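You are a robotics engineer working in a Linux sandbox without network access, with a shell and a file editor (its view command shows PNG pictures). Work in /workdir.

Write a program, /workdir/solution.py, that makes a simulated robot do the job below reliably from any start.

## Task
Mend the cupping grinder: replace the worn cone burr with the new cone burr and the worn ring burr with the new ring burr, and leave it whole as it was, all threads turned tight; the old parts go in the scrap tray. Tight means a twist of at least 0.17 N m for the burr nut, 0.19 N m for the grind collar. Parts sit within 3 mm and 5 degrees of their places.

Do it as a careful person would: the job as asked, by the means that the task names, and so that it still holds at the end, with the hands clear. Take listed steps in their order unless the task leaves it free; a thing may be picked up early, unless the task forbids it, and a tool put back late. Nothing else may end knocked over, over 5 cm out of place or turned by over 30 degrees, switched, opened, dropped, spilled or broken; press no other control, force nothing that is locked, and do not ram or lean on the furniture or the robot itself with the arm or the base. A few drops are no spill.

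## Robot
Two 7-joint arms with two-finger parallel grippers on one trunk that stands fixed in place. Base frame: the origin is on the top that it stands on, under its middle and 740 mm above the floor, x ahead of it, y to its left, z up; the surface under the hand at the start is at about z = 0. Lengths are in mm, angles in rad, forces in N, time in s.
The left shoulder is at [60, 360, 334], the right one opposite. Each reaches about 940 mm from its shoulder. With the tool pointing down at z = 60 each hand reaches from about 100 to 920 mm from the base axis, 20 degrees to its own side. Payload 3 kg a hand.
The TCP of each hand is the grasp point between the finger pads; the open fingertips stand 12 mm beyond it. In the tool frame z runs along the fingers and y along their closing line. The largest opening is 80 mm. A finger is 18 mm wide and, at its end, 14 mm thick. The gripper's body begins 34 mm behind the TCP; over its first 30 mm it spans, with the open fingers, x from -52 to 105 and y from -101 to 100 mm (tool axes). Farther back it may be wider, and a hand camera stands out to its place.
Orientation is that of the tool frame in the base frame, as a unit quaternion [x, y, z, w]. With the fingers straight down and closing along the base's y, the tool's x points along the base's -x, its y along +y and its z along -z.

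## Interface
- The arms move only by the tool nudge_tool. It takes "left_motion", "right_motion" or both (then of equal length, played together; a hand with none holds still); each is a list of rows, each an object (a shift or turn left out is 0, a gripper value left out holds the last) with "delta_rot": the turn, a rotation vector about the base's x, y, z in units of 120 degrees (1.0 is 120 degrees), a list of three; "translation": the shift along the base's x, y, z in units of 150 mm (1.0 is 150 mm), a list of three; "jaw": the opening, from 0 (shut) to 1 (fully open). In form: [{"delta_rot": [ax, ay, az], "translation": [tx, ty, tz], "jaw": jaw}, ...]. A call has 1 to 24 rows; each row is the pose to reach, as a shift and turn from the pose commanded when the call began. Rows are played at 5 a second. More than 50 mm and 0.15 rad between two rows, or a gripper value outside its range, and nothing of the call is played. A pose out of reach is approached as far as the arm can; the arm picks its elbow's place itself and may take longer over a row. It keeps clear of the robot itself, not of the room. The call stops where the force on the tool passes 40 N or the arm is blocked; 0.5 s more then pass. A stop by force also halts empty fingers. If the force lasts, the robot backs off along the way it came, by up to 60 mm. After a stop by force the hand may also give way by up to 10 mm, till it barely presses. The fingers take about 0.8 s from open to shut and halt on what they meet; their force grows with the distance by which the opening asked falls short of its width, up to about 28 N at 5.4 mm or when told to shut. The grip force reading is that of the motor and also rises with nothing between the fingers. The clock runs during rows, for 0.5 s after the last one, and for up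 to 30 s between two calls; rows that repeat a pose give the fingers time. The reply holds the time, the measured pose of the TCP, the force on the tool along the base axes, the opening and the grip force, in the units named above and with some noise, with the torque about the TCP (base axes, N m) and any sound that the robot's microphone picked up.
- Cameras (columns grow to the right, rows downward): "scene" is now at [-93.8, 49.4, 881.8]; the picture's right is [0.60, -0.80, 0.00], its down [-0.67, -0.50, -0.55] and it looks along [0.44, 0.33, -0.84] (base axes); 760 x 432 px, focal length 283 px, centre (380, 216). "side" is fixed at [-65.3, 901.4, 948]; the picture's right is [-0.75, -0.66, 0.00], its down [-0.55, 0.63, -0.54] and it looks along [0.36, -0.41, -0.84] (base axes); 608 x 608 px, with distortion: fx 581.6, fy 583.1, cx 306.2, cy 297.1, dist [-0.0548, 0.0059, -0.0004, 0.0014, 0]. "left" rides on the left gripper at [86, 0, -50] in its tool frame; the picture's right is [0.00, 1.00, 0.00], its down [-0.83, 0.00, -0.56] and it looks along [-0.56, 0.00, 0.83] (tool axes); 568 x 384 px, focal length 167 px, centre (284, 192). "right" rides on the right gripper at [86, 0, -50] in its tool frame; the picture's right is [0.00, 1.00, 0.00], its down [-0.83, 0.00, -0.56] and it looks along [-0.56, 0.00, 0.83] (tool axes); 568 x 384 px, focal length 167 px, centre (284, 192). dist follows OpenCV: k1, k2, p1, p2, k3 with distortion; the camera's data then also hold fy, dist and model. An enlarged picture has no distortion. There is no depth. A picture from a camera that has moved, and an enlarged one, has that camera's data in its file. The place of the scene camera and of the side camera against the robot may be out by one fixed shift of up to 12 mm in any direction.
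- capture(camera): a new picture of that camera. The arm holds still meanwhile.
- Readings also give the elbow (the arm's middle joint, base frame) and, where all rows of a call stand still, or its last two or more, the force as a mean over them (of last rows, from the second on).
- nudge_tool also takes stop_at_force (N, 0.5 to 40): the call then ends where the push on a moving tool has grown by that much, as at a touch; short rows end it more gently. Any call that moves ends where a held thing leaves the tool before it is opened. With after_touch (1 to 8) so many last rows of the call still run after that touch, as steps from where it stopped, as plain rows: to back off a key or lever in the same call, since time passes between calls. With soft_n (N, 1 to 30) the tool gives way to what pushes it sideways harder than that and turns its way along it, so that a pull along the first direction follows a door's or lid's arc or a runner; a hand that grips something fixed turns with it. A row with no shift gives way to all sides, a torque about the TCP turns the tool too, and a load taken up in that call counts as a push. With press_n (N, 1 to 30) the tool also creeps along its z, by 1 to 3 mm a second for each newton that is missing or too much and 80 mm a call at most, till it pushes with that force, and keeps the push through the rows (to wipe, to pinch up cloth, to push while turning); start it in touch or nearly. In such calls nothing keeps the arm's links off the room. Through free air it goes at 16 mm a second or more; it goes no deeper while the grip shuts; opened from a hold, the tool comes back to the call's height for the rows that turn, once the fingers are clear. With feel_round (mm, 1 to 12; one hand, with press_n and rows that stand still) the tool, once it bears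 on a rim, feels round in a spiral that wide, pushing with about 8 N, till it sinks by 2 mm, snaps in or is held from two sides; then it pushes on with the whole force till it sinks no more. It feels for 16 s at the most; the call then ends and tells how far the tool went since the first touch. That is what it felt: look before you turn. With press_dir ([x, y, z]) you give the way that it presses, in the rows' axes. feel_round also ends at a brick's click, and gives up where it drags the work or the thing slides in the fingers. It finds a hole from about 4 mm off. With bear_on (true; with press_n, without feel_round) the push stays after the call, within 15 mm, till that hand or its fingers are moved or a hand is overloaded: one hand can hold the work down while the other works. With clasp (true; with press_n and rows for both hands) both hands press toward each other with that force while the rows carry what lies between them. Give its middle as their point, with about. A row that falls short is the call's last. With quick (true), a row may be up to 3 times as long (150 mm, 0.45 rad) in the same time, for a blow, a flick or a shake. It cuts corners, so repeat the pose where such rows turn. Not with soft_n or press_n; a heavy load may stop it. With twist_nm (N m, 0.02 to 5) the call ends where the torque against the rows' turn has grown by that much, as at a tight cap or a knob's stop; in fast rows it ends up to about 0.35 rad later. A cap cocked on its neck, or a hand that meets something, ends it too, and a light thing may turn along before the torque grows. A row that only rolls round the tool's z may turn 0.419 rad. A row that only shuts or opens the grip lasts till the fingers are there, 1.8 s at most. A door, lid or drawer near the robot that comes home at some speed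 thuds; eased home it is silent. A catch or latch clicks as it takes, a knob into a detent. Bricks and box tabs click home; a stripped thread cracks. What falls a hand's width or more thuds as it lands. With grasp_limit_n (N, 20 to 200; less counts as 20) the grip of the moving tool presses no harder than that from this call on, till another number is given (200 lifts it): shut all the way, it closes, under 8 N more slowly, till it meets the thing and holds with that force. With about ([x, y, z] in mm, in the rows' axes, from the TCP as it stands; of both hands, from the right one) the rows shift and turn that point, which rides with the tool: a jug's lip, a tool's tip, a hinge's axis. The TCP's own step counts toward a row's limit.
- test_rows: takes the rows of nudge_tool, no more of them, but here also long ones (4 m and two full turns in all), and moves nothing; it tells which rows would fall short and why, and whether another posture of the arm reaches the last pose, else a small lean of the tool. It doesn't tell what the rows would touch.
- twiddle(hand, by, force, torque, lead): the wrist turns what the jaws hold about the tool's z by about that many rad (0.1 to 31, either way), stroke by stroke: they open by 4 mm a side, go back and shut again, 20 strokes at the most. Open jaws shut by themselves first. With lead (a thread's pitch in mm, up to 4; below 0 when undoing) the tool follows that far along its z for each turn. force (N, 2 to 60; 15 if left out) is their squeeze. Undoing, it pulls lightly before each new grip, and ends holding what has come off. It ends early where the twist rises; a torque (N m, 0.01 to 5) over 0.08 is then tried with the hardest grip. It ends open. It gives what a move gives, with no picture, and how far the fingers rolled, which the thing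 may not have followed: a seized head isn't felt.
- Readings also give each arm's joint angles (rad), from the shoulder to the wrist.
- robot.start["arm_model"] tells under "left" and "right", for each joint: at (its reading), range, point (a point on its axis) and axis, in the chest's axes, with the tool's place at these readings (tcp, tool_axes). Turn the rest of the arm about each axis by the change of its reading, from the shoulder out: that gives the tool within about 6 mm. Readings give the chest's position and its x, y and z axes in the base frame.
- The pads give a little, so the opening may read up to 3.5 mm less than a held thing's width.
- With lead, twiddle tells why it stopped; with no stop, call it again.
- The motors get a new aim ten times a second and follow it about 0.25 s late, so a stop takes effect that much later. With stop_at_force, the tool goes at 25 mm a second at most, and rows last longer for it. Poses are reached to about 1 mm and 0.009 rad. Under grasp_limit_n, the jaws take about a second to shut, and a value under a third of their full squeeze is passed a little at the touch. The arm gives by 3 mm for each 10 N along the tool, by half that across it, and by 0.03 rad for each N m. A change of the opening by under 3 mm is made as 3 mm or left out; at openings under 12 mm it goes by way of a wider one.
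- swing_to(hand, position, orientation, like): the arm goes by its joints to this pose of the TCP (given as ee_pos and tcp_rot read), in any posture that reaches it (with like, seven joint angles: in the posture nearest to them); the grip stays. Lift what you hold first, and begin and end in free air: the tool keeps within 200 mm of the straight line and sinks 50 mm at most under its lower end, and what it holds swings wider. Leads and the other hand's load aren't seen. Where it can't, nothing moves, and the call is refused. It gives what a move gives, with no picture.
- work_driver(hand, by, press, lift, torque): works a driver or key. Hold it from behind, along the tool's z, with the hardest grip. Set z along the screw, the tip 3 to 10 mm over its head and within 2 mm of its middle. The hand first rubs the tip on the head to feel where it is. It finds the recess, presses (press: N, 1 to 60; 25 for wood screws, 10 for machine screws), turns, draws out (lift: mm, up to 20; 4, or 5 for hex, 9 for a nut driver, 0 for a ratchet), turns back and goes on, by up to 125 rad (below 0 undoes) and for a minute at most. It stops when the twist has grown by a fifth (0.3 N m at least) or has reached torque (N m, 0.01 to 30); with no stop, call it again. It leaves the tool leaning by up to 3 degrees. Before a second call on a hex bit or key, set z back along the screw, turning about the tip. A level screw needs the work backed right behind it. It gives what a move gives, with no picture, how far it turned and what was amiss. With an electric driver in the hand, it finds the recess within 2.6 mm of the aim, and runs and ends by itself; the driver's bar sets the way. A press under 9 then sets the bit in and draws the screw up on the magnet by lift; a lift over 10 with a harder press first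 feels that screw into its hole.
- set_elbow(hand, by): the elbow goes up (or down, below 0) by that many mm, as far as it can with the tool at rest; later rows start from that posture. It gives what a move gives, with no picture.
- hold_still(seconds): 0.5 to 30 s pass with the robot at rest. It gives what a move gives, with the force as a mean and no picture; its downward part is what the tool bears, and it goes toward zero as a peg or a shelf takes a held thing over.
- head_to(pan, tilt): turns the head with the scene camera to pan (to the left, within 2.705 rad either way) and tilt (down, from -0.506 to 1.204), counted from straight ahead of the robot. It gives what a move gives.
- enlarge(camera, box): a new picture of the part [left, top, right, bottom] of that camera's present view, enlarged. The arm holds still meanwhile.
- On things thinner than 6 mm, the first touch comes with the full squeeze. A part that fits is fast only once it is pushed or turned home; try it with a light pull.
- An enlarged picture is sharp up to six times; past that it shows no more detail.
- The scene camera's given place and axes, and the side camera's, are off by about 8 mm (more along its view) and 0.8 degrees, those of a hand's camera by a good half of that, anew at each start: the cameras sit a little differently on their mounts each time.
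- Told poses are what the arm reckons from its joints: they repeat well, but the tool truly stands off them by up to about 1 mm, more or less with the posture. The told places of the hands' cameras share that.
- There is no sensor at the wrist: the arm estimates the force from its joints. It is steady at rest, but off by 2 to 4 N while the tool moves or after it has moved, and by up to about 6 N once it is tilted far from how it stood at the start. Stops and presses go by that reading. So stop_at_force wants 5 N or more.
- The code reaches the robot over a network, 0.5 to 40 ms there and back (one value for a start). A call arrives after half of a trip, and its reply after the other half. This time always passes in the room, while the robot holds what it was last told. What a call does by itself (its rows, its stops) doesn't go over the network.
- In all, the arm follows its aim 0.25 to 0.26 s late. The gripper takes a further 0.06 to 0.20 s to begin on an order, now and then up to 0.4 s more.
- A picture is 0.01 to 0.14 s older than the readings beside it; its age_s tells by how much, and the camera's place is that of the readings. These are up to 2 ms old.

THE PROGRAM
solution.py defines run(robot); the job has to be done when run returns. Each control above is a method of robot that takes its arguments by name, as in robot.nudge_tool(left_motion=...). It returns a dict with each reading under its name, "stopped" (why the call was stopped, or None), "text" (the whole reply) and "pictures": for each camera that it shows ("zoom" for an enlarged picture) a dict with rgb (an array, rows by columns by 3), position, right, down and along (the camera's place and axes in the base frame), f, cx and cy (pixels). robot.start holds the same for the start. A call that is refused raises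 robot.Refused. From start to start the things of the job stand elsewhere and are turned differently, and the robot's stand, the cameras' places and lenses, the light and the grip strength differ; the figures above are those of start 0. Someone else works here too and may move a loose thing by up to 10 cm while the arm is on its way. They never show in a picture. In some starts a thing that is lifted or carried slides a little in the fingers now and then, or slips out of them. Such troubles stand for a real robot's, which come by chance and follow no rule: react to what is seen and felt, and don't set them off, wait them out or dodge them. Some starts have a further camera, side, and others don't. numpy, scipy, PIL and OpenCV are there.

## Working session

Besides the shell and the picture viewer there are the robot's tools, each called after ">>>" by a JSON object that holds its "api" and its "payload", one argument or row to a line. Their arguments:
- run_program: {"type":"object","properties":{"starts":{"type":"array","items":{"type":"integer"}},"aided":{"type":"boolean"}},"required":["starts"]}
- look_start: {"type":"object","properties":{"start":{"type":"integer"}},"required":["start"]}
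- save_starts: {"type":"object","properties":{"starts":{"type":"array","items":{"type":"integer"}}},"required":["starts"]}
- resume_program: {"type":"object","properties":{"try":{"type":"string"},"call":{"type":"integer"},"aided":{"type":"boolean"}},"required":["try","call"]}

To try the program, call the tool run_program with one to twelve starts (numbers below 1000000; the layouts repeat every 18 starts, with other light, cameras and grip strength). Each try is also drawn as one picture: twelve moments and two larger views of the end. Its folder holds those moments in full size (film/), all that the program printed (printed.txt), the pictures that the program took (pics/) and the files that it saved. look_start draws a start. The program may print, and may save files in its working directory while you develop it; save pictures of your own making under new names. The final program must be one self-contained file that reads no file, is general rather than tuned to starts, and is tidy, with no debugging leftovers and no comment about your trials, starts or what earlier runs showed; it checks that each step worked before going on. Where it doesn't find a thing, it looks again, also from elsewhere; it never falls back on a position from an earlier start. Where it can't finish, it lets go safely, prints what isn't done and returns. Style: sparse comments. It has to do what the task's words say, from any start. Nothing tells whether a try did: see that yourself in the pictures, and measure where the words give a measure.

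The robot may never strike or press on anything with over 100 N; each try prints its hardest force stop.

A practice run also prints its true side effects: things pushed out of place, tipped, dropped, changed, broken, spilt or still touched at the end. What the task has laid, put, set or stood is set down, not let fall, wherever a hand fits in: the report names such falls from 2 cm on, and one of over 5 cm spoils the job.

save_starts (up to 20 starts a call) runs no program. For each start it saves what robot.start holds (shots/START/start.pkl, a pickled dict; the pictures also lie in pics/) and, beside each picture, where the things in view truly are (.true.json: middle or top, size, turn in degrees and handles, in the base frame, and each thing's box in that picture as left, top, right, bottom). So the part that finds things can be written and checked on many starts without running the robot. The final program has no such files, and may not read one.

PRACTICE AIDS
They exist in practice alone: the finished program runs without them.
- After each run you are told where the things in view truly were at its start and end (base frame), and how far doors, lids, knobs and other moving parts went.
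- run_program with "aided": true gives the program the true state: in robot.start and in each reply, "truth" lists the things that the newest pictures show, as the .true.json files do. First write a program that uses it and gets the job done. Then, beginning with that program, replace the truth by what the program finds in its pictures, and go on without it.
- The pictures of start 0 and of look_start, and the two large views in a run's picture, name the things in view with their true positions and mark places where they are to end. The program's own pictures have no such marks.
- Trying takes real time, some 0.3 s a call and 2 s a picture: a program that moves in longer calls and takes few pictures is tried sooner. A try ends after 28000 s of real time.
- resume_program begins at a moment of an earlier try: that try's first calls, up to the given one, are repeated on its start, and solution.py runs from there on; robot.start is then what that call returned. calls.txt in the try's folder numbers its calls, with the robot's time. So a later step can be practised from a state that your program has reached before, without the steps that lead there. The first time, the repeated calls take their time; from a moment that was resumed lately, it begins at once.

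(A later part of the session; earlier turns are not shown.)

>>> {"api": "run_program", "payload": {
  "starts": [36,38,40,41,42,44,47,49,50,51,52,53],
  "aided": true
}}

```text
start 36: the program ran to its end; ended at 849 s after 621 calls; force stops 4, the hardest at 44 N; side effects: burr collar is still touched; picture: runs/020_start36/film.png
truly, at the start (base frame, mm): new cone burr middle [181.0, 697.0, 11.0], turned -49.0 degrees; new ring burr middle [368.0, 564.0, 11.0], turned 19.0 degrees; bean hopper middle [356.0, 400.0, 196.0], turned -90.0 degrees; hopper lid middle [356.0, 400.0, 245.0], turned -90.0 degrees; grind collar middle [356.0, 400.0, 144.0], turned -90.0 degrees; scrap tray top [320.0, 207.0, 4.0], turned -73.0 degrees
truly, at the end (base frame, mm): new cone burr middle [356.0, 400.0, 140.0], turned 161.0 degrees; new ring burr middle [356.0, 401.0, 140.0], turned -89.0 degrees; bean hopper middle [216.0, 60.0, 42.0], turned -30.0 degrees; hopper lid middle [496.0, 81.0, 14.0], turned -135.0 degrees; burr nut middle [356.0, 400.0, 158.0], turned -107.0 degrees; grind collar middle [356.0, 400.0, 144.0], turned 42.0 degrees; worn cone burr middle [329.0, 179.0, 15.0], turned -45.0 degrees; worn ring burr middle [306.0, 226.0, 15.0], turned 90.0 degrees; scrap tray top [320.0, 207.0, 4.0], turned -73.0 degrees; grinder leaflet middle [616.0, 431.0, 133.0], turned -98.0 degrees; scrap tray middle [320.0, 207.0, 11.0], turned -73.0 degrees
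FAILED 619 Trouble('the left hand met something')

start 38: the program ran to its end; ended at 1367 s after 1210 calls; force stops 3, the hardest at 49 N; side effects: none; picture: runs/020_start38/film.png
truly, at the start (base frame, mm): new cone burr middle [221.0, 166.0, 11.0], turned 61.0 degrees; new ring burr middle [195.0, 332.0, 11.0], turned 26.0 degrees; bean hopper middle [306.0, 50.0, 196.0], turned -90.0 degrees; hopper lid middle [306.0, 50.0, 245.0], turned -90.0 degrees; grind collar middle [306.0, 50.0, 144.0], turned -90.0 degrees; scrap tray top [295.0, -187.0, 4.0], turned -93.0 degrees; grinder leaflet middle [496.0, -48.0, 133.0], turned -94.0 degrees
truly, at the end (base frame, mm): new cone burr middle [306.0, 50.0, 140.0], turned 30.0 degrees; new ring burr middle [306.0, 50.0, 140.0], turned -90.0 degrees; bean hopper middle [405.0, -330.0, 42.0], turned 0.0 degrees; hopper lid middle [346.0, 271.0, 14.0], turned -90.0 degrees; burr nut middle [306.0, 50.0, 158.0], turned 59.0 degrees; grind collar middle [306.0, 50.0, 144.0], turned 72.0 degrees; worn cone burr middle [294.0, -216.0, 15.0], turned -45.0 degrees; worn ring burr middle [289.0, -164.0, 15.0], turned 75.0 degrees; scrap tray top [295.0, -187.0, 4.0], turned -93.0 degrees
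FAILED 1187 OutOfReach('the left arm cannot get there')

start 40: the program ran to its end; ended at 1221 s after 1084 calls; force stops 3, the hardest at 54 N; side effects: none; picture: runs/020_start40/film.png
truly, at the start (base frame, mm): new cone burr middle [454.0, 126.0, 11.0], turned -130.0 degrees; new ring burr middle [311.0, 246.0, 11.0], turned 123.0 degrees; bean hopper middle [356.0, 100.0, 196.0], turned -90.0 degrees; hopper lid middle [356.0, 100.0, 245.0], turned -90.0 degrees; grind collar middle [356.0, 100.0, 144.0], turned -90.0 degrees; scrap tray top [342.0, -199.0, 4.0], turned -114.0 degrees; grinder leaflet middle [622.0, 138.0, 133.0], turned -97.0 degrees
truly, at the end (base frame, mm): new cone burr middle [356.0, 100.0, 140.0], turned -116.0 degrees; new ring burr middle [355.0, 100.0, 140.0], turned -89.0 degrees; bean hopper middle [217.0, -60.0, 42.0], turned 60.0 degrees; hopper lid middle [536.0, -220.0, 14.0], turned -105.0 degrees; burr nut middle [356.0, 100.0, 158.0], turned 82.0 degrees; grind collar middle [356.0, 100.0, 144.0], turned -68.0 degrees; worn cone burr middle [330.0, -227.0, 15.0], turned 105.0 degrees; worn ring burr middle [353.0, -177.0, 15.0], turned -180.0 degrees; scrap tray top [342.0, -199.0, 4.0], turned -114.0 degrees; grinder leaflet middle [622.0, 138.0, 133.0], turned -97.0 degrees; scrap tray middle [342.0, -199.0, 11.0], turned -114.0 degrees
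FAILED 1081 Trouble('the right hand met something')

start 41: the program ran to its end; ended at 323 s after 227 calls; force stops 0; side effects: none; picture: runs/020_start41/film.png
truly, at the start (base frame, mm): new cone burr middle [280.0, 305.0, 11.0], turned -77.0 degrees; new ring burr middle [167.0, 455.0, 11.0], turned -27.0 degrees; bean hopper middle [356.0, 100.0, 196.0], turned -90.0 degrees; hopper lid middle [356.0, 100.0, 245.0], turned -90.0 degrees; grind collar middle [356.0, 100.0, 144.0], turned -90.0 degrees; scrap tray top [392.0, -239.0, 4.0], turned -64.0 degrees
truly, at the end (base frame, mm): new cone burr middle [280.0, 305.0, 11.0], turned -77.0 degrees; new ring burr middle [167.0, 455.0, 11.0], turned -27.0 degrees; bean hopper middle [436.0, -60.0, 42.0], turned -105.0 degrees; hopper lid middle [297.0, -81.0, 14.0], turned -30.0 degrees; burr nut middle [356.0, 100.0, 158.0], turned -90.0 degrees; grind collar middle [433.0, 711.0, 30.0], turned 37.0 degrees; worn ring burr middle [356.0, 100.0, 140.0], turned -90.0 degrees; scrap tray top [392.0, -239.0, 4.0], turned -64.0 degrees; red plug middle [301.0, 739.0, 7.0], turned 0.0 degrees; green plug middle [346.0, 737.0, 7.0], turned 0.0 degrees; white plug middle [256.0, 725.0, 7.0], turned 0.0 degrees
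FAILED 224 Trouble('not found: grind collar')

start 42: the program ran to its end; ended at 209 s after 144 calls; force stops 0; side effects: none; picture: runs/020_start42/film.png
truly, at the start (base frame, mm): new cone burr middle [250.0, 151.0, 11.0], turned -173.0 degrees; new ring burr middle [405.0, 106.0, 11.0], turned -103.0 degrees; bean hopper middle [356.0, 0.0, 196.0], turned -90.0 degrees; hopper lid middle [356.0, 0.0, 245.0], turned -90.0 degrees; grind collar middle [356.0, 0.0, 144.0], turned -90.0 degrees; scrap tray top [219.0, -202.0, 4.0], turned -69.0 degrees; grinder leaflet middle [586.0, 26.0, 133.0], turned -97.0 degrees
truly, at the end (base frame, mm): new cone burr middle [250.0, 151.0, 11.0], turned -173.0 degrees; new ring burr middle [405.0, 106.0, 11.0], turned -103.0 degrees; bean hopper middle [415.0, -300.0, 42.0], turned 0.0 degrees; hopper lid middle [356.0, 261.0, 14.0], turned -75.0 degrees; burr nut middle [356.0, 0.0, 158.0], turned -90.0 degrees; grind collar middle [375.0, -159.0, 21.0], turned -113.0 degrees; worn cone burr middle [356.0, 0.0, 140.0], turned -90.0 degrees; worn ring burr middle [356.0, 0.0, 140.0], turned -91.0 degrees; scrap tray top [219.0, -202.0, 4.0], turned -69.0 degrees; grinder leaflet middle [586.0, 26.0, 133.0], turned -97.0 degrees
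FAILED 144 OutOfReach('the left arm cannot get there')

start 44: the program ran to its end; ended at 206 s after 143 calls; force stops 0; side effects: none; picture: runs/020_start44/film.png
truly, at the start (base frame, mm): new cone burr middle [303.0, 245.0, 11.0], turned 163.0 degrees; new ring burr middle [204.0, 256.0, 11.0], turned 71.0 degrees; bean hopper middle [306.0, 50.0, 196.0], turned -90.0 degrees; hopper lid middle [306.0, 50.0, 245.0], turned -90.0 degrees; grind collar middle [306.0, 50.0, 144.0], turned -90.0 degrees; scrap tray top [191.0, -250.0, 4.0], turned -124.0 degrees; grinder leaflet middle [508.0, -74.0, 133.0], turned -81.0 degrees
truly, at the end (base frame, mm): new cone burr middle [303.0, 245.0, 11.0], turned 163.0 degrees; new ring burr middle [204.0, 256.0, 11.0], turned 71.0 degrees; bean hopper middle [427.0, 231.0, 42.0], turned -166.0 degrees; hopper lid middle [307.0, -110.0, 14.0], turned -30.0 degrees; burr nut middle [306.0, 50.0, 158.0], turned -90.0 degrees; grind collar middle [146.0, 129.0, 21.0], turned 20.0 degrees; worn cone burr middle [306.0, 50.0, 140.0], turned -90.0 degrees; worn ring burr middle [306.0, 50.0, 140.0], turned -90.0 degrees; scrap tray top [191.0, -250.0, 4.0], turned -124.0 degrees; grinder leaflet middle [508.0, -74.0, 133.0], turned -81.0 degrees
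FAILED 143 OutOfReach('the left arm cannot get there')

start 47: the program ran to its end; ended at 557 s after 424 calls; force stops 3, the hardest at 40 N; side effects: burr nut is still touched; picture: runs/020_start47/film.png
truly, at the start (base frame, mm): new cone burr middle [313.0, 520.0, 11.0], turned 172.0 degrees; new ring burr middle [97.0, 481.0, 11.0], turned -171.0 degrees; bean hopper middle [356.0, 200.0, 196.0], turned -90.0 degrees; hopper lid middle [356.0, 200.0, 245.0], turned -90.0 degrees; grind collar middle [356.0, 200.0, 144.0], turned -90.0 degrees; scrap tray top [414.0, -77.0, 4.0], turned -92.0 degrees
truly, at the end (base frame, mm): new cone burr middle [356.0, 200.0, 140.0], turned -23.0 degrees; new ring burr middle [97.0, 481.0, 11.0], turned -171.0 degrees; bean hopper middle [177.0, 140.0, 42.0], turned -60.0 degrees; hopper lid middle [235.0, 20.0, 14.0], turned -106.0 degrees; burr nut middle [356.0, 200.0, 158.0], turned 95.0 degrees; grind collar middle [356.0, 60.0, 21.0], turned -89.0 degrees; worn cone burr middle [413.0, -107.0, 15.0], turned 120.0 degrees; worn ring burr middle [408.0, -54.0, 15.0], turned -105.0 degrees; scrap tray top [414.0, -77.0, 4.0], turned -92.0 degrees; grinder leaflet middle [600.0, 121.0, 133.0], turned -92.0 degrees; scrap tray middle [414.0, -77.0, 11.0], turned -92.0 degrees
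FAILED 423 Trouble('the burr nut does not get tight')

start 49: the program ran to its end; ended at 240 s after 160 calls; force stops 0; side effects: none; picture: runs/020_start49/film.png
truly, at the start (base frame, mm): new cone burr middle [304.0, 398.0, 11.0], turned 86.0 degrees; new ring burr middle [72.0, 114.0, 11.0], turned -14.0 degrees; bean hopper middle [256.0, 50.0, 196.0], turned -90.0 degrees; hopper lid middle [256.0, 50.0, 245.0], turned -90.0 degrees; grind collar middle [256.0, 50.0, 144.0], turned -90.0 degrees; scrap tray top [136.0, -220.0, 4.0], turned -63.0 degrees; grinder leaflet middle [444.0, 40.0, 133.0], turned -87.0 degrees
truly, at the end (base frame, mm): new cone burr middle [304.0, 398.0, 11.0], turned 86.0 degrees; new ring burr middle [72.0, 114.0, 11.0], turned -14.0 degrees; bean hopper middle [276.0, -90.0, 42.0], turned 30.0 degrees; hopper lid middle [416.0, -311.0, 14.0], turned -180.0 degrees; burr nut middle [256.0, 50.0, 158.0], turned -90.0 degrees; grind collar middle [256.0, 189.0, 21.0], turned 142.0 degrees; worn cone burr middle [256.0, 50.0, 140.0], turned -90.0 degrees; worn ring burr middle [256.0, 51.0, 140.0], turned -90.0 degrees; scrap tray top [136.0, -220.0, 4.0], turned -63.0 degrees; grinder leaflet middle [444.0, 40.0, 133.0], turned -87.0 degrees
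FAILED 158 OutOfReach('the left arm cannot get there')

start 50: the program ran to its end; ended at 589 s after 439 calls; force stops 4, the hardest at 40 N; side effects: burr nut is still touched; picture: runs/020_start50/film.png
truly, at the start (base frame, mm): new cone burr middle [319.0, 269.0, 11.0], turned -146.0 degrees; new ring burr middle [256.0, 200.0, 11.0], turned 100.0 degrees; bean hopper middle [356.0, 50.0, 196.0], turned -90.0 degrees; hopper lid middle [356.0, 50.0, 245.0], turned -90.0 degrees; grind collar middle [356.0, 50.0, 144.0], turned -90.0 degrees; scrap tray top [356.0, -227.0, 4.0], turned -53.0 degrees
truly, at the end (base frame, mm): new cone burr middle [356.0, 50.0, 140.0], turned -60.0 degrees; new ring burr middle [256.0, 200.0, 11.0], turned 100.0 degrees; bean hopper middle [416.0, 211.0, 42.0], turned -90.0 degrees; hopper lid middle [197.0, -50.0, 14.0], turned 60.0 degrees; burr nut middle [356.0, 50.0, 158.0], turned 118.0 degrees; grind collar middle [176.0, 110.0, 21.0], turned 1.0 degrees; worn cone burr middle [375.0, -250.0, 15.0], turned -150.0 degrees; worn ring burr middle [343.0, -209.0, 15.0], turned -165.0 degrees; scrap tray top [356.0, -227.0, 4.0], turned -53.0 degrees; grinder leaflet middle [584.0, -42.0, 133.0], turned -93.0 degrees; scrap tray middle [356.0, -227.0, 11.0], turned -53.0 degrees
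FAILED 437 Trouble('the burr nut does not get tight')

start 51: the program ran to its end; ended at 579 s after 439 calls; force stops 1, the hardest at 40 N; side effects: burr nut is still touched; picture: runs/020_start51/film.png
truly, at the start (base frame, mm): new cone burr middle [238.0, 259.0, 11.0], turned 115.0 degrees; new ring burr middle [215.0, 436.0, 11.0], turned 36.0 degrees; bean hopper middle [356.0, 100.0, 196.0], turned -90.0 degrees; hopper lid middle [356.0, 100.0, 245.0], turned -90.0 degrees; grind collar middle [356.0, 100.0, 144.0], turned -90.0 degrees; scrap tray top [288.0, -199.0, 4.0], turned -98.0 degrees
truly, at the end (base frame, mm): new cone burr middle [356.0, 100.0, 140.0], turned 100.0 degrees; new ring burr middle [215.0, 436.0, 11.0], turned 36.0 degrees; bean hopper middle [397.0, -59.0, 42.0], turned -75.0 degrees; hopper lid middle [356.0, 260.0, 14.0], turned -105.0 degrees; burr nut middle [356.0, 100.0, 158.0], turned 135.0 degrees; grind collar middle [216.0, -40.0, 21.0], turned -37.0 degrees; worn cone burr middle [292.0, -169.0, 15.0], turned -180.0 degrees; worn ring burr middle [285.0, -221.0, 15.0], turned -105.0 degrees; scrap tray top [288.0, -199.0, 4.0], turned -98.0 degrees; grinder leaflet middle [587.0, -20.0, 133.0], turned -94.0 degrees; scrap tray middle [288.0, -199.0, 11.0], turned -98.0 degrees
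FAILED 433 Trouble('the burr nut does not get tight')

start 52: the program ran to its end; ended at 655 s after 458 calls; force stops 0; side effects: burr nut is still touched; picture: runs/020_start52/film.png
truly, at the start (base frame, mm): new cone burr middle [50.0, 661.0, 11.0], turned -1.0 degrees; new ring burr middle [374.0, 550.0, 11.0], turned -20.0 degrees; bean hopper middle [306.0, 350.0, 196.0], turned -90.0 degrees; hopper lid middle [306.0, 350.0, 245.0], turned -90.0 degrees; grind collar middle [306.0, 350.0, 144.0], turned -90.0 degrees; scrap tray top [249.0, 144.0, 4.0], turned -101.0 degrees
truly, at the end (base frame, mm): new cone burr middle [306.0, 350.0, 140.0], turned 179.0 degrees; new ring burr middle [374.0, 550.0, 11.0], turned -20.0 degrees; bean hopper middle [185.0, -9.0, 42.0], turned -30.0 degrees; hopper lid middle [326.0, -30.0, 14.0], turned -107.0 degrees; burr nut middle [306.0, 350.0, 158.0], turned 133.0 degrees; grind collar middle [466.0, -9.0, 21.0], turned 112.0 degrees; worn cone burr middle [255.0, 174.0, 15.0], turned -150.0 degrees; worn ring burr middle [244.0, 123.0, 15.0], turned -90.0 degrees; scrap tray top [249.0, 144.0, 4.0], turned -101.0 degrees; grinder leaflet middle [512.0, 256.0, 133.0], turned -99.0 degrees; scrap tray middle [249.0, 144.0, 11.0], turned -101.0 degrees
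FAILED 458 Trouble('the burr nut does not get tight')

start 53: the program ran to its end; ended at 557 s after 418 calls; force stops 0; side effects: burr nut is still touched; picture: runs/020_start53/film.png
truly, at the start (base frame, mm): new cone burr middle [96.0, 157.0, 11.0], turned 14.0 degrees; new ring burr middle [251.0, 315.0, 11.0], turned -56.0 degrees; bean hopper middle [306.0, 150.0, 196.0], turned -90.0 degrees; hopper lid middle [306.0, 150.0, 245.0], turned -90.0 degrees; grind collar middle [306.0, 150.0, 144.0], turned -90.0 degrees; scrap tray top [247.0, -153.0, 4.0], turned -111.0 degrees; grinder leaflet middle [534.0, 79.0, 133.0], turned -106.0 degrees
truly, at the end (base frame, mm): new cone burr middle [306.0, 150.0, 140.0], turned -31.0 degrees; new ring burr middle [251.0, 315.0, 11.0], turned -56.0 degrees; bean hopper middle [305.0, -11.0, 42.0], turned -105.0 degrees; hopper lid middle [408.0, -230.0, 14.0], turned -75.0 degrees; burr nut middle [306.0, 150.0, 158.0], turned -17.0 degrees; grind collar middle [187.0, 30.0, 21.0], turned -92.0 degrees; worn cone burr middle [257.0, -125.0, 15.0], turned 105.0 degrees; worn ring burr middle [239.0, -174.0, 15.0], turned -49.0 degrees; scrap tray top [247.0, -153.0, 4.0], turned -111.0 degrees; grinder leaflet middle [534.0, 79.0, 133.0], turned -106.0 degrees; scrap tray middle [247.0, -153.0, 11.0], turned -111.0 degrees
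FAILED 414 Trouble('the burr nut does not get tight')
```

```bash
cd /workdir; ls; ls runs | tail -30; wc -l src/*.py dev/*.py; cat dev/build.sh
```

```text
__pycache__
dev
pics
runs
shots
solution.py
src
start0
015_start26
015_start29
015_start34
016_start19
017_start19
018_start36
018_start38
018_start40
018_start41
018_start42
018_start44
018_start47
018_start49
018_start50
018_start51
018_start52
018_start53
019_start36
020_start36
020_start38
020_start40
020_start41
020_start42
020_start44
020_start47
020_start49
020_start50
020_start51
020_start52
020_start53
    91 src/a_head.py
    84 src/b_parts.py
   290 src/c_vision.py
   114 src/d_kin.py
   226 src/e_arm.py
   146 src/f_room.py
   399 src/g_job.py
   130 dev/aid.py
  1354 dev/core.py
    22 dev/e1.py
    21 dev/e2.py
    18 dev/e3.py
    20 dev/e4.py
    24 dev/e5.py
    15 dev/e6.py
    21 dev/e7.py
    22 dev/e8.py
    92 dev/fake.py
    81 dev/kin.py
    12 dev/mont.py
    13 dev/smoke.py
     8 dev/sub.py
    15 dev/t_base.py
    11 dev/t_clut.py
    14 dev/t_cost.py
    11 dev/t_dbg.py
    13 dev/t_dbg2.py
    38 dev/t_dim.py
     9 dev/t_facts.py
    19 dev/t_kin.py
     8 dev/t_leaf.py
    15 dev/t_prof.py
     8 dev/t_tray.py
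    13 dev/t_v1.py
    19 dev/v0.py
   103 dev/xlib.py
  3499 total
#!/bin/bash
# build.sh [extra dev files]: src + extras -> solution.py ; src -> dev/core.py
cd /workdir
python3 - "$@" <<'P'
import sys,glob
t='\n\n\n'.join(open(f).read().strip('\n') for f in sorted(glob.glob('src/*.py')))+'\n'
open('dev/core.py','w').write(t)
open('solution.py','w').write(t+''.join('\n\n'+open('dev/'+f).read() for f in sys.argv[1:]))
P
python3 -m py_compile solution.py
```

```bash
cd /workdir; cat src/a_head.py src/b_parts.py src/g_job.py
```

```text
"""Replace both burrs of the cupping grinder.

The grinder is taken apart from the top, the worn burrs go to the scrap tray and the
parts are fitted in the order of the leaflet. All parts are round, so each is found
by matching its outline in the pictures. Lengths are in mm, angles in rad.
"""
import copy
from contextlib import suppress
from dataclasses import dataclass, field
from itertools import product

import cv2
import numpy as np
from scipy.optimize import least_squares
from scipy.sparse.csgraph import dijkstra
from scipy.spatial import KDTree
from scipy.spatial.transform import Rotation

TURN = 2 * np.pi
UP = np.array([0.0, 0.0, 1.0])


class Trouble(Exception):
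    """A step did not work."""


class OutOfReach(Trouble):
    """The arm cannot get there."""


class Dropped(Trouble):
    """The part is no longer between the fingers."""


# ---------------------------------------------------------------- geometry

def norm(v):
    return np.linalg.norm(v, axis=-1)


def unit(v):
    return v / np.maximum(norm(v), 1e-12)[..., None]


def dot(a, b):
    return (a * b).sum(-1)


def wrap(angle, period=TURN):
    return (angle + period / 2) % period - period / 2


def spin(axis, angle):
    return Rotation.from_rotvec(np.asarray(angle, float)[..., None] * axis).as_matrix()


def turn_of(rot):
    return Rotation.from_matrix(rot).as_rotvec()


def swivel(u, v):
    """The smallest rotation that takes direction u to v."""
    return Rotation.align_vectors(v, u)[0].as_matrix()


def angle_between(u, v):
    return np.arccos(np.clip(dot(u, v), -1, 1))


def angle_about(w, u, v):
    return np.arctan2(dot(np.cross(u, v), w), dot(u, v) - dot(u, w) * dot(v, w))


def heading(angle):
    angle = np.asarray(angle, float)
    return np.stack([np.cos(angle), np.sin(angle), 0 * angle], -1)


def at_height(point, z):
    return np.array([point[0], point[1], z], float)


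def tool_down(yaw, lean=0.0):
    """Tool frame with the fingers down, leaning about their closing line."""
    return spin(UP, yaw) @ np.diag([-1.0, 1.0, -1.0]) @ spin(np.array([0.0, 1.0, 0.0]), lean)


def yaw_of(rot):
    return np.arctan2(-rot[0, 1], rot[1, 1])


# ---------------------------------------------------------------- parts

@dataclass(eq=False)
class Part:
    name: str
    colour: str
    profile: list       # section through the part as (radius, height), anticlockwise
    rims: list          # circles that show as edges; those at the first one's height form its face
    seat: float         # height of its foot on the finished grinder
    entry: float        # height of its foot where it meets what it fits onto
    grip: float         # height of the TCP over its foot
    width: float        # between the fingers
    wall: float = 0.0   # radius of the wall to pinch, if too wide for the jaws
    pitch: float = 0.0
    lugs: bool = False
    leeway: float = 2.0  # how far over its seat it may come to bear when lowered
    body: np.ndarray = field(init=False, repr=False)

    def __post_init__(self):
        section = np.array(self.profile, float)
        self.radius, self.height = section.max(0)
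        self.face = self.rims[0][1]
        self.gape = max(self.width + 14, 30)
        self.body = np.zeros((int(self.height * 10) + 12, int(self.radius * 10) + 12), np.uint8)
        cv2.fillPoly(self.body, [np.round(section * 10 + [0, 5]).astype(np.int32)], 1)
        self.body = cv2.erode(self.body, np.ones((5, 5), np.uint8))

    def fits(self, opening):
        return max(self.width - 4, 1.3) < opening < self.width + 2.5

    def contains(self, points):
        row = np.clip(points[..., 2] * 10 + 5.5, 0, self.body.shape[0] - 1).astype(int)
        col = np.clip(norm(points[..., :2]) * 10 + 0.5, 0, self.body.shape[1] - 1).astype(int)
        return self.body[row, col] > 0


def cone_burr(name, colour):
    return Part(name, colour, [(4.3, 0), (14, 0), (14, 1.5), (9, 10), (9, 22), (4.3, 22)],
                [(9, 22), (4.3, 22), (14, 1.5), (9, 10)], seat=129, entry=162, grip=24.5, width=18)


def ring_burr(name, colour):
    return Part(name, colour, [(15, 0), (21.5, 0), (21.5, 22), (16.6, 22), (13, 12)],
                [(21.5, 22), (16.6, 22), (21.5, 0.5)], seat=129, entry=165, grip=24.5, width=43, lugs=True)


NEW_CONE, WORN_CONE = cone_burr("new cone burr", "steel"), cone_burr("worn cone burr", "rust")
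NEW_RING, WORN_RING = ring_burr("new ring burr", "steel"), ring_burr("worn ring burr", "rust")
NUT = Part("burr nut", "brass", [(4.3, 0), (10.8, 0), (10.8, 14), (4.3, 14)],
           [(10.5, 14), (4.3, 14), (10.8, 0)], seat=151, entry=162, grip=13.5, width=22, pitch=1.25, leeway=10.5)
COLLAR = Part("grind collar", "black", [(25, 0), (28.7, 0), (28.7, 41), (21.8, 41), (20, 39.4), (20, 28), (25, 28)],
              [(28.4, 41), (21.8, 41), (20, 39.4), (28.7, 0)], seat=123, entry=165, grip=33, width=58, pitch=2.0, leeway=12)
HOPPER = Part("bean hopper", "amber", [(16, 0), (18.5, 0), (18.5, 30), (44, 56), (44, 84), (41.5, 84), (41.5, 57), (16, 31)],
              [(44, 84), (41.5, 84), (44, 56), (16, 31), (18.5, 0)], seat=154, entry=165, grip=77, width=2.5, wall=42.7)
LID = Part("hopper lid", "black", [(0, 0), (40.5, 0), (40.5, 7), (46, 7), (46, 10), (11, 10), (11, 27), (10, 28), (0, 28)],
           [(46, 10), (11, 10), (10, 28)], seat=231, entry=238, grip=25.5, width=22)

TAKE_OFF = (LID, HOPPER, COLLAR, WORN_RING, NUT, WORN_CONE)
PUT_ON = (NEW_CONE, NUT, NEW_RING, COLLAR, HOPPER, LID)
TRAY_SIZE, TRAY_FLOOR, TRAY_RIM = np.array([124.0, 94.0]), 4.0, 22.0
LEAFLET_WIDTH, LEAFLET_HEIGHT, LEAFLET_LEAN = 420.0, 297.0, 0.47


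@dataclass
class Pose:
    """Where a part is: the middle of its foot, its axis and, for a ring burr, its lugs' line."""
    foot: np.ndarray
    axis: np.ndarray = field(default_factory=UP.copy)
    lug: np.ndarray = field(default_factory=lambda: heading(0.0))

    def moved(self, rot, shift):
        return Pose(rot @ self.foot + shift, rot @ self.axis, rot @ self.lug)

    @property
    def frame(self):
        side = np.cross(self.axis, self.lug)
        side = unit(side if norm(side) > 0.1 else np.cross(self.axis, UP))
        return np.column_stack([np.cross(side, self.axis), side, self.axis])

    @property
    def tilt(self):
        return angle_between(self.axis, UP)


# ---------------------------------------------------------------- the job

HOVER = 50.0
YAWS = np.arange(24) * TURN / 24


class Job:
    def __init__(self, robot):
        self.room = Room(robot)
        self.shunned = []

    # ---- finding things

    def find_grinder(self):
        room = self.room
        for arm in room.arms:
            arm.park()
        first = room.readings["head pan, tilt"]
        for pan, tilt in (first, (0.0, 1.0), (0.7, 1.0), (-0.7, 1.0)):
            room.call("head_to", pan=pan, tilt=tilt)
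            wide = View(room.call("capture", camera="scene")["pictures"]["scene"])
            middle = wide.eye + wide.axes[:, 2] * (LID.seat - wide.eye[2]) / wide.axes[2, 2]
            for aside in (0, 300, -300):
                spot = middle + aside * wide.axes[:, 0] + 60 * unit(at_height(wide.axes[:, 2], 0))
                view = View(room.enlarge("scene", wide, spot, 240))
                pose = find_upright(view, LID, at_height(spot, LID.seat), 300, calibrated=False)
                if pose:
                    return at_height(pose.foot, 0), wide
        raise Trouble("the grinder was not found")

    def set_axis(self, axis, parts):
        self.room.axis = at_height(axis, 0)
        for part in parts:
            self.room.poses[part] = Pose(at_height(axis, part.seat))

    def calibrate(self, arm, part):
        """Learn how the hand's camera sits, from views of one part from all sides."""
        pose, views = self.room.poses[part], []
        for rise, yaw in ((50, 0), (50, 2.1), (130, 2.1), (130, -2.1), (50, -2.1), (130, 0)):
            above = pose.foot + (part.grip + rise) * UP
            try:
                arm.travel([(above, tool_down(yaw + turn, lean), abs(turn) + 9 * abs(lean))
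                            for turn in (0, 0.4, -0.4) for lean in (0, 0.35, -0.35)])
            except OutOfReach:
                continue
            view = arm.look(pose.foot + part.face * UP, part.radius + (25 if views else 50))
            seen = find_upright(view, part, pose.foot, 20 if views else 45, False, False)
            if seen:
                views.append((view, seen))
                pose = Pose(at_height(seen.foot, pose.foot[2]), lug=pose.lug)
        if len(views) < 3:
            raise Trouble(f"the {part.name} does not show well enough")
        arm.mount, self.room.poses[part], _ = solve_mount(views, part, pose)
        arm.lens.remount(arm.mount)

    def search(self, parts, centre, tray=False):
        """Look over the table, from ever new places, till the parts and the tray are found."""
        room, missing = self.room, list(parts)
        for part in parts:
            room.poses.pop(part, None)
        for radius in (470, 470, 700):
            for view, spot in room.sweep(centre, radius):
                for part in list(missing):
                    pose = find_upright(view, part, spot, 280, calibrated=room.active.mount is not None)
                    if pose:
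                        room.poses[part] = Pose(at_height(pose.foot, 0))
                        missing.remove(part)
                if tray:
                    room.tray = find_tray(view, spot, 330)
                    tray = room.tray is None
                if not missing and not tray:
                    return
        raise Trouble("not found: " + ", ".join([part.name for part in missing] + ["scrap tray"] * tray))

    def survey(self):
        room = self.room
        rough_axis, overview = self.find_grinder()
        self.set_axis(rough_axis, TAKE_OFF)
        lid = room.poses[LID]
        costs = {arm: self.effort(arm, LID, lid, self.grasps(LID, lid)) for arm in room.arms}
        for arm in sorted(room.arms, key=costs.get, reverse=True):
            if costs[arm] < 4 or arm is min(costs, key=costs.get):
                room.use(arm)
                self.calibrate(arm, LID)
                self.set_axis(room.poses[LID].foot, TAKE_OFF)
                arm.axis = room.axis
        room.leaflet = find_leaflet(room.active.look(room.axis, np.inf), room.axis)
        room.note_clutter(overview.moved(np.eye(3), room.axis - rough_axis))
        self.search([NEW_CONE, NEW_RING], room.axis, tray=True)

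    # ---- taking

    def grasps(self, part, pose):
        """Ways to take the upright part, as (position, frame, cost)."""
        leans = (0,) if self.room.on_grinder(pose) or part.wall else (0, 0.3, -0.3, 0.5, -0.5, 0.65, -0.65)
        options = []
        for yaw in YAWS:
            for lean in leans:
                rot = tool_down(yaw, lean)
                cost = 4 * (lean != 0) + 4 * abs(lean) + part.lugs * 12 * max(abs(pose.lug @ rot[:, 1]) - 0.55, 0)
                options.append((pose.foot + (part.grip + 4 * abs(lean)) * UP - part.wall * rot[:, 1], rot, cost))
        return options

    def effort(self, arm, part, pose, options):
        """How awkward the best of the options is for the arm; infinite if it has none."""
        ranked = arm.postures(options, self.room.obstacles(arm, self.room.on_grinder(pose), part), part.width + 8, HOVER)
        return ranked[0][0] if ranked else np.inf

    def serves(self, arm, part, goal):
        """The arm's effort to put the part at goal."""
        if self.room.on_grinder(goal) and arm.axis is None:
            return np.inf
        place = goal.foot + part.grip * UP
        return self.effort(arm, part, goal, [(place - part.wall * rot[:, 1], rot, 0) for rot in map(tool_down, YAWS)])

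    def arm_for(self, part, goal):
        def cost(arm):
            onward = min(self.serves(arm, part, goal), 12) if goal else 0
            return self.effort(arm, part, pose, self.grasps(part, pose)) + onward + (arm is not self.room.active)

        pose = self.room.poses[part]
        return min(self.room.arms, key=cost)

    def inspect(self, arm, part, pose, half=20):
        """The part's pose as the hand's camera sees it near pose, or None."""
        view = arm.look(pose.foot + (part.face - 6) * UP, part.radius + half)
        seen = find_upright(view, part, pose.foot, half, False)
        if seen and part.lugs:
            seen = Pose(seen.foot, lug=self.room.slots) if self.room.on_grinder(seen) else find_lugs(view, part, seen)[0]
        return seen

    def sight(self, part, goal):
        """Bring an open hand over the part and see where it is now. Gives arm, position and frame."""
        room = self.room
        for _ in range(6):
            arm = self.arm_for(part, goal)
            room.use(arm)
            if arm.mount is None:
                self.calibrate(arm, part)
            pose = room.poses[part]
            position, rot, _ = arm.travel(self.grasps(part, pose), HOVER, part.gape, room.on_grinder(pose), part)
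            if part is WORN_RING and room.slots is None:
                room.slots = find_slots(arm.look(at_height(room.axis, 125), 55), room.axis)
                if room.slots is None:
                    raise Trouble("the marks of the slots do not show")
            seen = self.inspect(arm, part, pose)
            if seen is None:
                self.search([part], pose.foot)
                continue
            room.poses[part] = seen
            if norm(seen.foot - pose.foot) < 5 and (not part.lugs or abs(seen.lug @ pose.lug) > 0.97):
                return arm, position + seen.foot - pose.foot, rot
        raise Trouble(f"the {part.name} cannot be seen well")

    def take(self, part, goal):
        """Grip the part, undo it if it is screwed on, and lift it clear. Gives the arm."""
        room = self.room
        for _ in range(4):
            arm, position, rot = self.sight(part, goal)
            pose = room.poses[part]
            screwed = part.pitch and room.on_grinder(pose)
            arm.grip(part.gape)
            if screwed:
                arm.roll(-arm.roll_left(-1))
                rot = tool_down(yaw_of(arm.rot))
            with suppress(OutOfReach):
                arm.reach(position + 22 * UP, rot, 1.0)
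                if not arm.sink(position[2], 4) or arm.position[2] < position[2] + 2:
                    arm.reach(position, rot)
                    arm.grip(0)
                    if part.fits(arm.opening):
                        break
                    arm.grip(part.gape)
            arm.failed.append((position, rot))
            arm.move((position[2] + HOVER - arm.position[2]) * UP)
        else:
            raise Trouble(f"the {part.name} cannot be gripped")
        held = pose.moved(arm.rot.T, -arm.rot.T @ arm.position)
        held.foot[1] = part.wall
        if screwed:
            self.unscrew(arm, part)
        arm.part, arm.held = part, held
        del room.poses[part]
        clear = part.entry + 25 if room.on_grinder(pose) else pose.foot[2] + HOVER
        arm.move((clear - arm.carried.foot[2]) * UP, step=12)
        self.check_hold(arm)
        return arm

    def unscrew(self, arm, part):
        """Turn the gripped part, stroke by stroke, till it follows a light pull."""
        place = arm.position
        while place[2] < part.entry + part.grip + 5:
            angle = arm.roll_left(1)
            arm.roll(angle, part.pitch)
            place[2] += part.pitch * angle / TURN
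            before = arm.position[2]
            arm.move(4 * UP, step=2, settle=2)
            if arm.position[2] > before + 2.8:
                return
            arm.move(-4 * UP)
            self.regrip(arm, part, place, -1)
        raise Trouble(f"the {part.name} does not come off")

    def regrip(self, arm, part, place, way):
        """Let go, wind the wrist that way, and grip again at place."""
        arm.grip(part.gape)
        arm.roll(way * arm.roll_left(way))
        arm.reach(place, tool_down(yaw_of(arm.rot)))
        arm.grip(0)
        if not part.fits(arm.opening):
            raise Trouble(f"the {part.name} is not between the fingers")

    def check_hold(self, arm):
        """See that the part is still held, and how it sits in the fingers."""
        part, pose = arm.part, arm.carried
        if not part.fits(arm.opening):
            raise Dropped(part.name + " slipped")
        view = arm.look(pose.foot + part.height / 2 * pose.axis, np.hypot(part.radius, part.height / 2) + 8)
        seen, _ = find_held(view, part, pose)
        arm.held = seen.moved(arm.rot.T, -arm.rot.T @ arm.position)

    # ---- putting

    def aim(self, arm, goal, rot):
        """The tool's pose, near rot, that has the held part upright at goal."""
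        rot = swivel(rot @ arm.held.axis, UP) @ rot
        if arm.part.lugs and self.room.on_grinder(goal):
            rot = spin(UP, wrap(angle_about(UP, rot @ arm.held.lug, goal.lug), np.pi)) @ rot
        return goal.foot - rot @ arm.held.foot, rot

    def bring(self, arm, goal, rise):
        """Carry the held part to rise over goal and see how it sits then."""
        options = [(*self.aim(arm, goal, tool_down(yaw)), 0) for yaw in YAWS]
        arm.travel(options, rise, arm.part.width + 7, self.room.on_grinder(goal))
        self.check_hold(arm)

    def release(self, arm, rise):
        part, pose = arm.part, arm.carried
        arm.grip(part.width + 8 + 10 * bool(part.wall))
        arm.part, self.room.poses[part] = None, pose
        arm.move(rise * UP, step=15)

    def set_down(self, arm, spot):
        """Stand the held part on spot; tells whether there was room for it."""
        part, goal = arm.part, Pose(spot)
        self.bring(arm, goal, HOVER)
        position, rot = self.aim(arm, goal, arm.rot)
        arm.reach(position + 30 * UP, rot, 1.5)
        if not arm.sink(position[2] + 4, 4) or arm.position[2] < position[2] + 6:
            arm.sink(position[2] - 4)
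        if arm.position[2] > position[2] + 4:
            arm.move(30 * UP)
            return False
        self.release(arm, HOVER)
        pose = self.room.poses[part]
        seen = self.inspect(arm, part, Pose(at_height(pose.foot, spot[2]), lug=pose.lug))
        if seen is None:
            raise Dropped(part.name + " does not stand where it was put")
        self.room.poses[part] = seen
        return True

    def lay_aside(self, arm, takers):
        for _ in range(10):
            spot = self.room.free_spot(arm.part, takers, self.shunned)
            with suppress(OutOfReach):
                if all(self.serves(each, arm.part, Pose(spot)) < 4 for each in takers) and self.set_down(arm, spot):
                    return
            self.shunned.append(spot)
        raise Trouble(f"there is no room for the {arm.part.name}")

    def insert(self, arm):
        """Lower the held part onto the grinder till it bears."""
        part = arm.part
        goal = Pose(at_height(arm.axis, part.seat), lug=self.room.slots)
        self.bring(arm, goal, part.entry + 25 - part.seat)
        if part.pitch:
            arm.roll(arm.roll_left(1))
        for _ in range(3):
            position, rot = self.aim(arm, goal, arm.rot)
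            arm.reach(position + (part.entry + 5 - part.seat) * UP, rot, 0.4)
            arm.sink(position[2] - 3)
            if arm.position[2] < position[2] + part.leeway:
                return
            arm.move((position[2] + part.entry + 15 - part.seat - arm.position[2]) * UP)
            self.check_hold(arm)
        raise Trouble(f"the {part.name} does not go on")

    def screw_on(self, arm):
        """Turn the part down its thread till it is tight."""
        part = arm.part
        place = at_height(arm.axis, arm.position[2])
        ahead, proofs = (arm.carried.foot[2] - part.seat) / part.pitch * TURN, 0
        while ahead > -4 * TURN:
            if arm.roll_left(-1) < 1.2:
                self.regrip(arm, part, place, 1)
            before = yaw_of(arm.rot)
            if part is NUT:
                proofs += ahead < 1 and self.slips(arm)
                angle = arm.roll_left(-1)
                arm.roll(-angle, part.pitch)
            elif ahead > TURN + 0.5:
                angle = min(ahead - TURN, arm.roll_left(-1))
                arm.roll(-angle, part.pitch)
            else:
                angle = min(1.2, arm.roll_left(-1))
                if arm.roll(-angle, part.pitch, 0.06, twist_nm=0.45):
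                    angle = wrap(before - yaw_of(arm.rot))
                    proofs += 3 * self.resists(arm)
            if proofs >= 3:
                return
            ahead -= angle
            place[2] = max(place[2] - part.pitch * angle / TURN, part.seat + part.grip)
        raise Trouble(f"the {part.name} does not get tight")

    @staticmethod
    def slips(arm):
        """Whether the held part is so fast that its corners force the turning fingers apart."""
        least = arm.opening
        for _ in range(6):
            arm.roll(-0.13)
            if arm.opening > least + 0.4:
                return True
            least = min(least, arm.opening)
        return False

    @staticmethod
    def resists(arm):
        """Whether the held part bears a lasting twist, as told by what goes when the fingers open."""
        loaded = arm.twist
        arm.grip(arm.part.gape)
        twist = loaded - arm.twist
        arm.grip(0)
        return twist > 0.26

    # ---- the steps

    def fetch(self, part, goal):
        """Get the part upright into a hand that can take it to goal, setting it down on the way if need be."""
        for _ in range(4):
            arm = self.take(part, goal)
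            serves = self.serves(arm, part, goal) < np.inf
            if serves and angle_between(arm.held.axis, -UP) < 0.15:
                return arm
            self.lay_aside(arm, [arm] if serves else self.room.arms)
        raise Trouble(f"no hand gets a good hold of the {part.name}")

    def remove(self, part):
        if self.room.on_grinder(self.room.poses[part]):
            arm = self.take(part, None)
            self.lay_aside(arm, [arm])

    def scrap(self, part):
        middle, along = self.room.tray
        frame, free = Pose(middle, UP, along).frame, np.maximum(TRAY_SIZE / 2 - part.radius - 18, 0)
        if (abs((self.room.poses[part].foot - middle) @ frame) < [*TRAY_SIZE / 2, 10]).all():
            return
        spots = [middle + frame @ [*(free * way), TRAY_FLOOR] for way in product((1, -1), (0, 1, -1))]
        spots = [Pose(spot) for spot in spots if distances(spot + 10 * UP, self.room.things()) > part.radius + 6]
        goal = min(spots, key=lambda spot: min(self.serves(arm, part, spot) for arm in self.room.arms))
        if not self.set_down(self.fetch(part, goal), goal.foot):
            raise Trouble("the scrap tray is not free")

    def install(self, part):
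        seat = Pose(at_height(self.room.axis, part.seat), lug=self.room.slots)
        arm = self.fetch(part, seat)
        self.insert(arm)
        if part.pitch:
            self.screw_on(arm)
        self.release(arm, HOVER)
        self.room.poses[part] = seat
        self.inspect(arm, part, seat)

    def recover(self, part):
        """Find the part again after it has got away."""
        arm = self.room.active
        last = arm.carried.foot if arm.part else self.room.poses[part].foot
        arm.part = None
        arm.move(40 * UP, opening=80)
        self.search([part], last)

    def persist(self, step, part):
        for _ in range(5):
            try:
                return step(part)
            except Dropped:
                self.recover(part)
        raise Trouble(f"the {part.name} keeps slipping")

    def work(self):
        self.survey()
        for part in TAKE_OFF:
            self.persist(self.scrap if part.colour == "rust" else self.remove, part)
        for part in PUT_ON:
            self.persist(self.install, part)
        self.room.active.park()


def run(robot):
    Job(robot).work()
```

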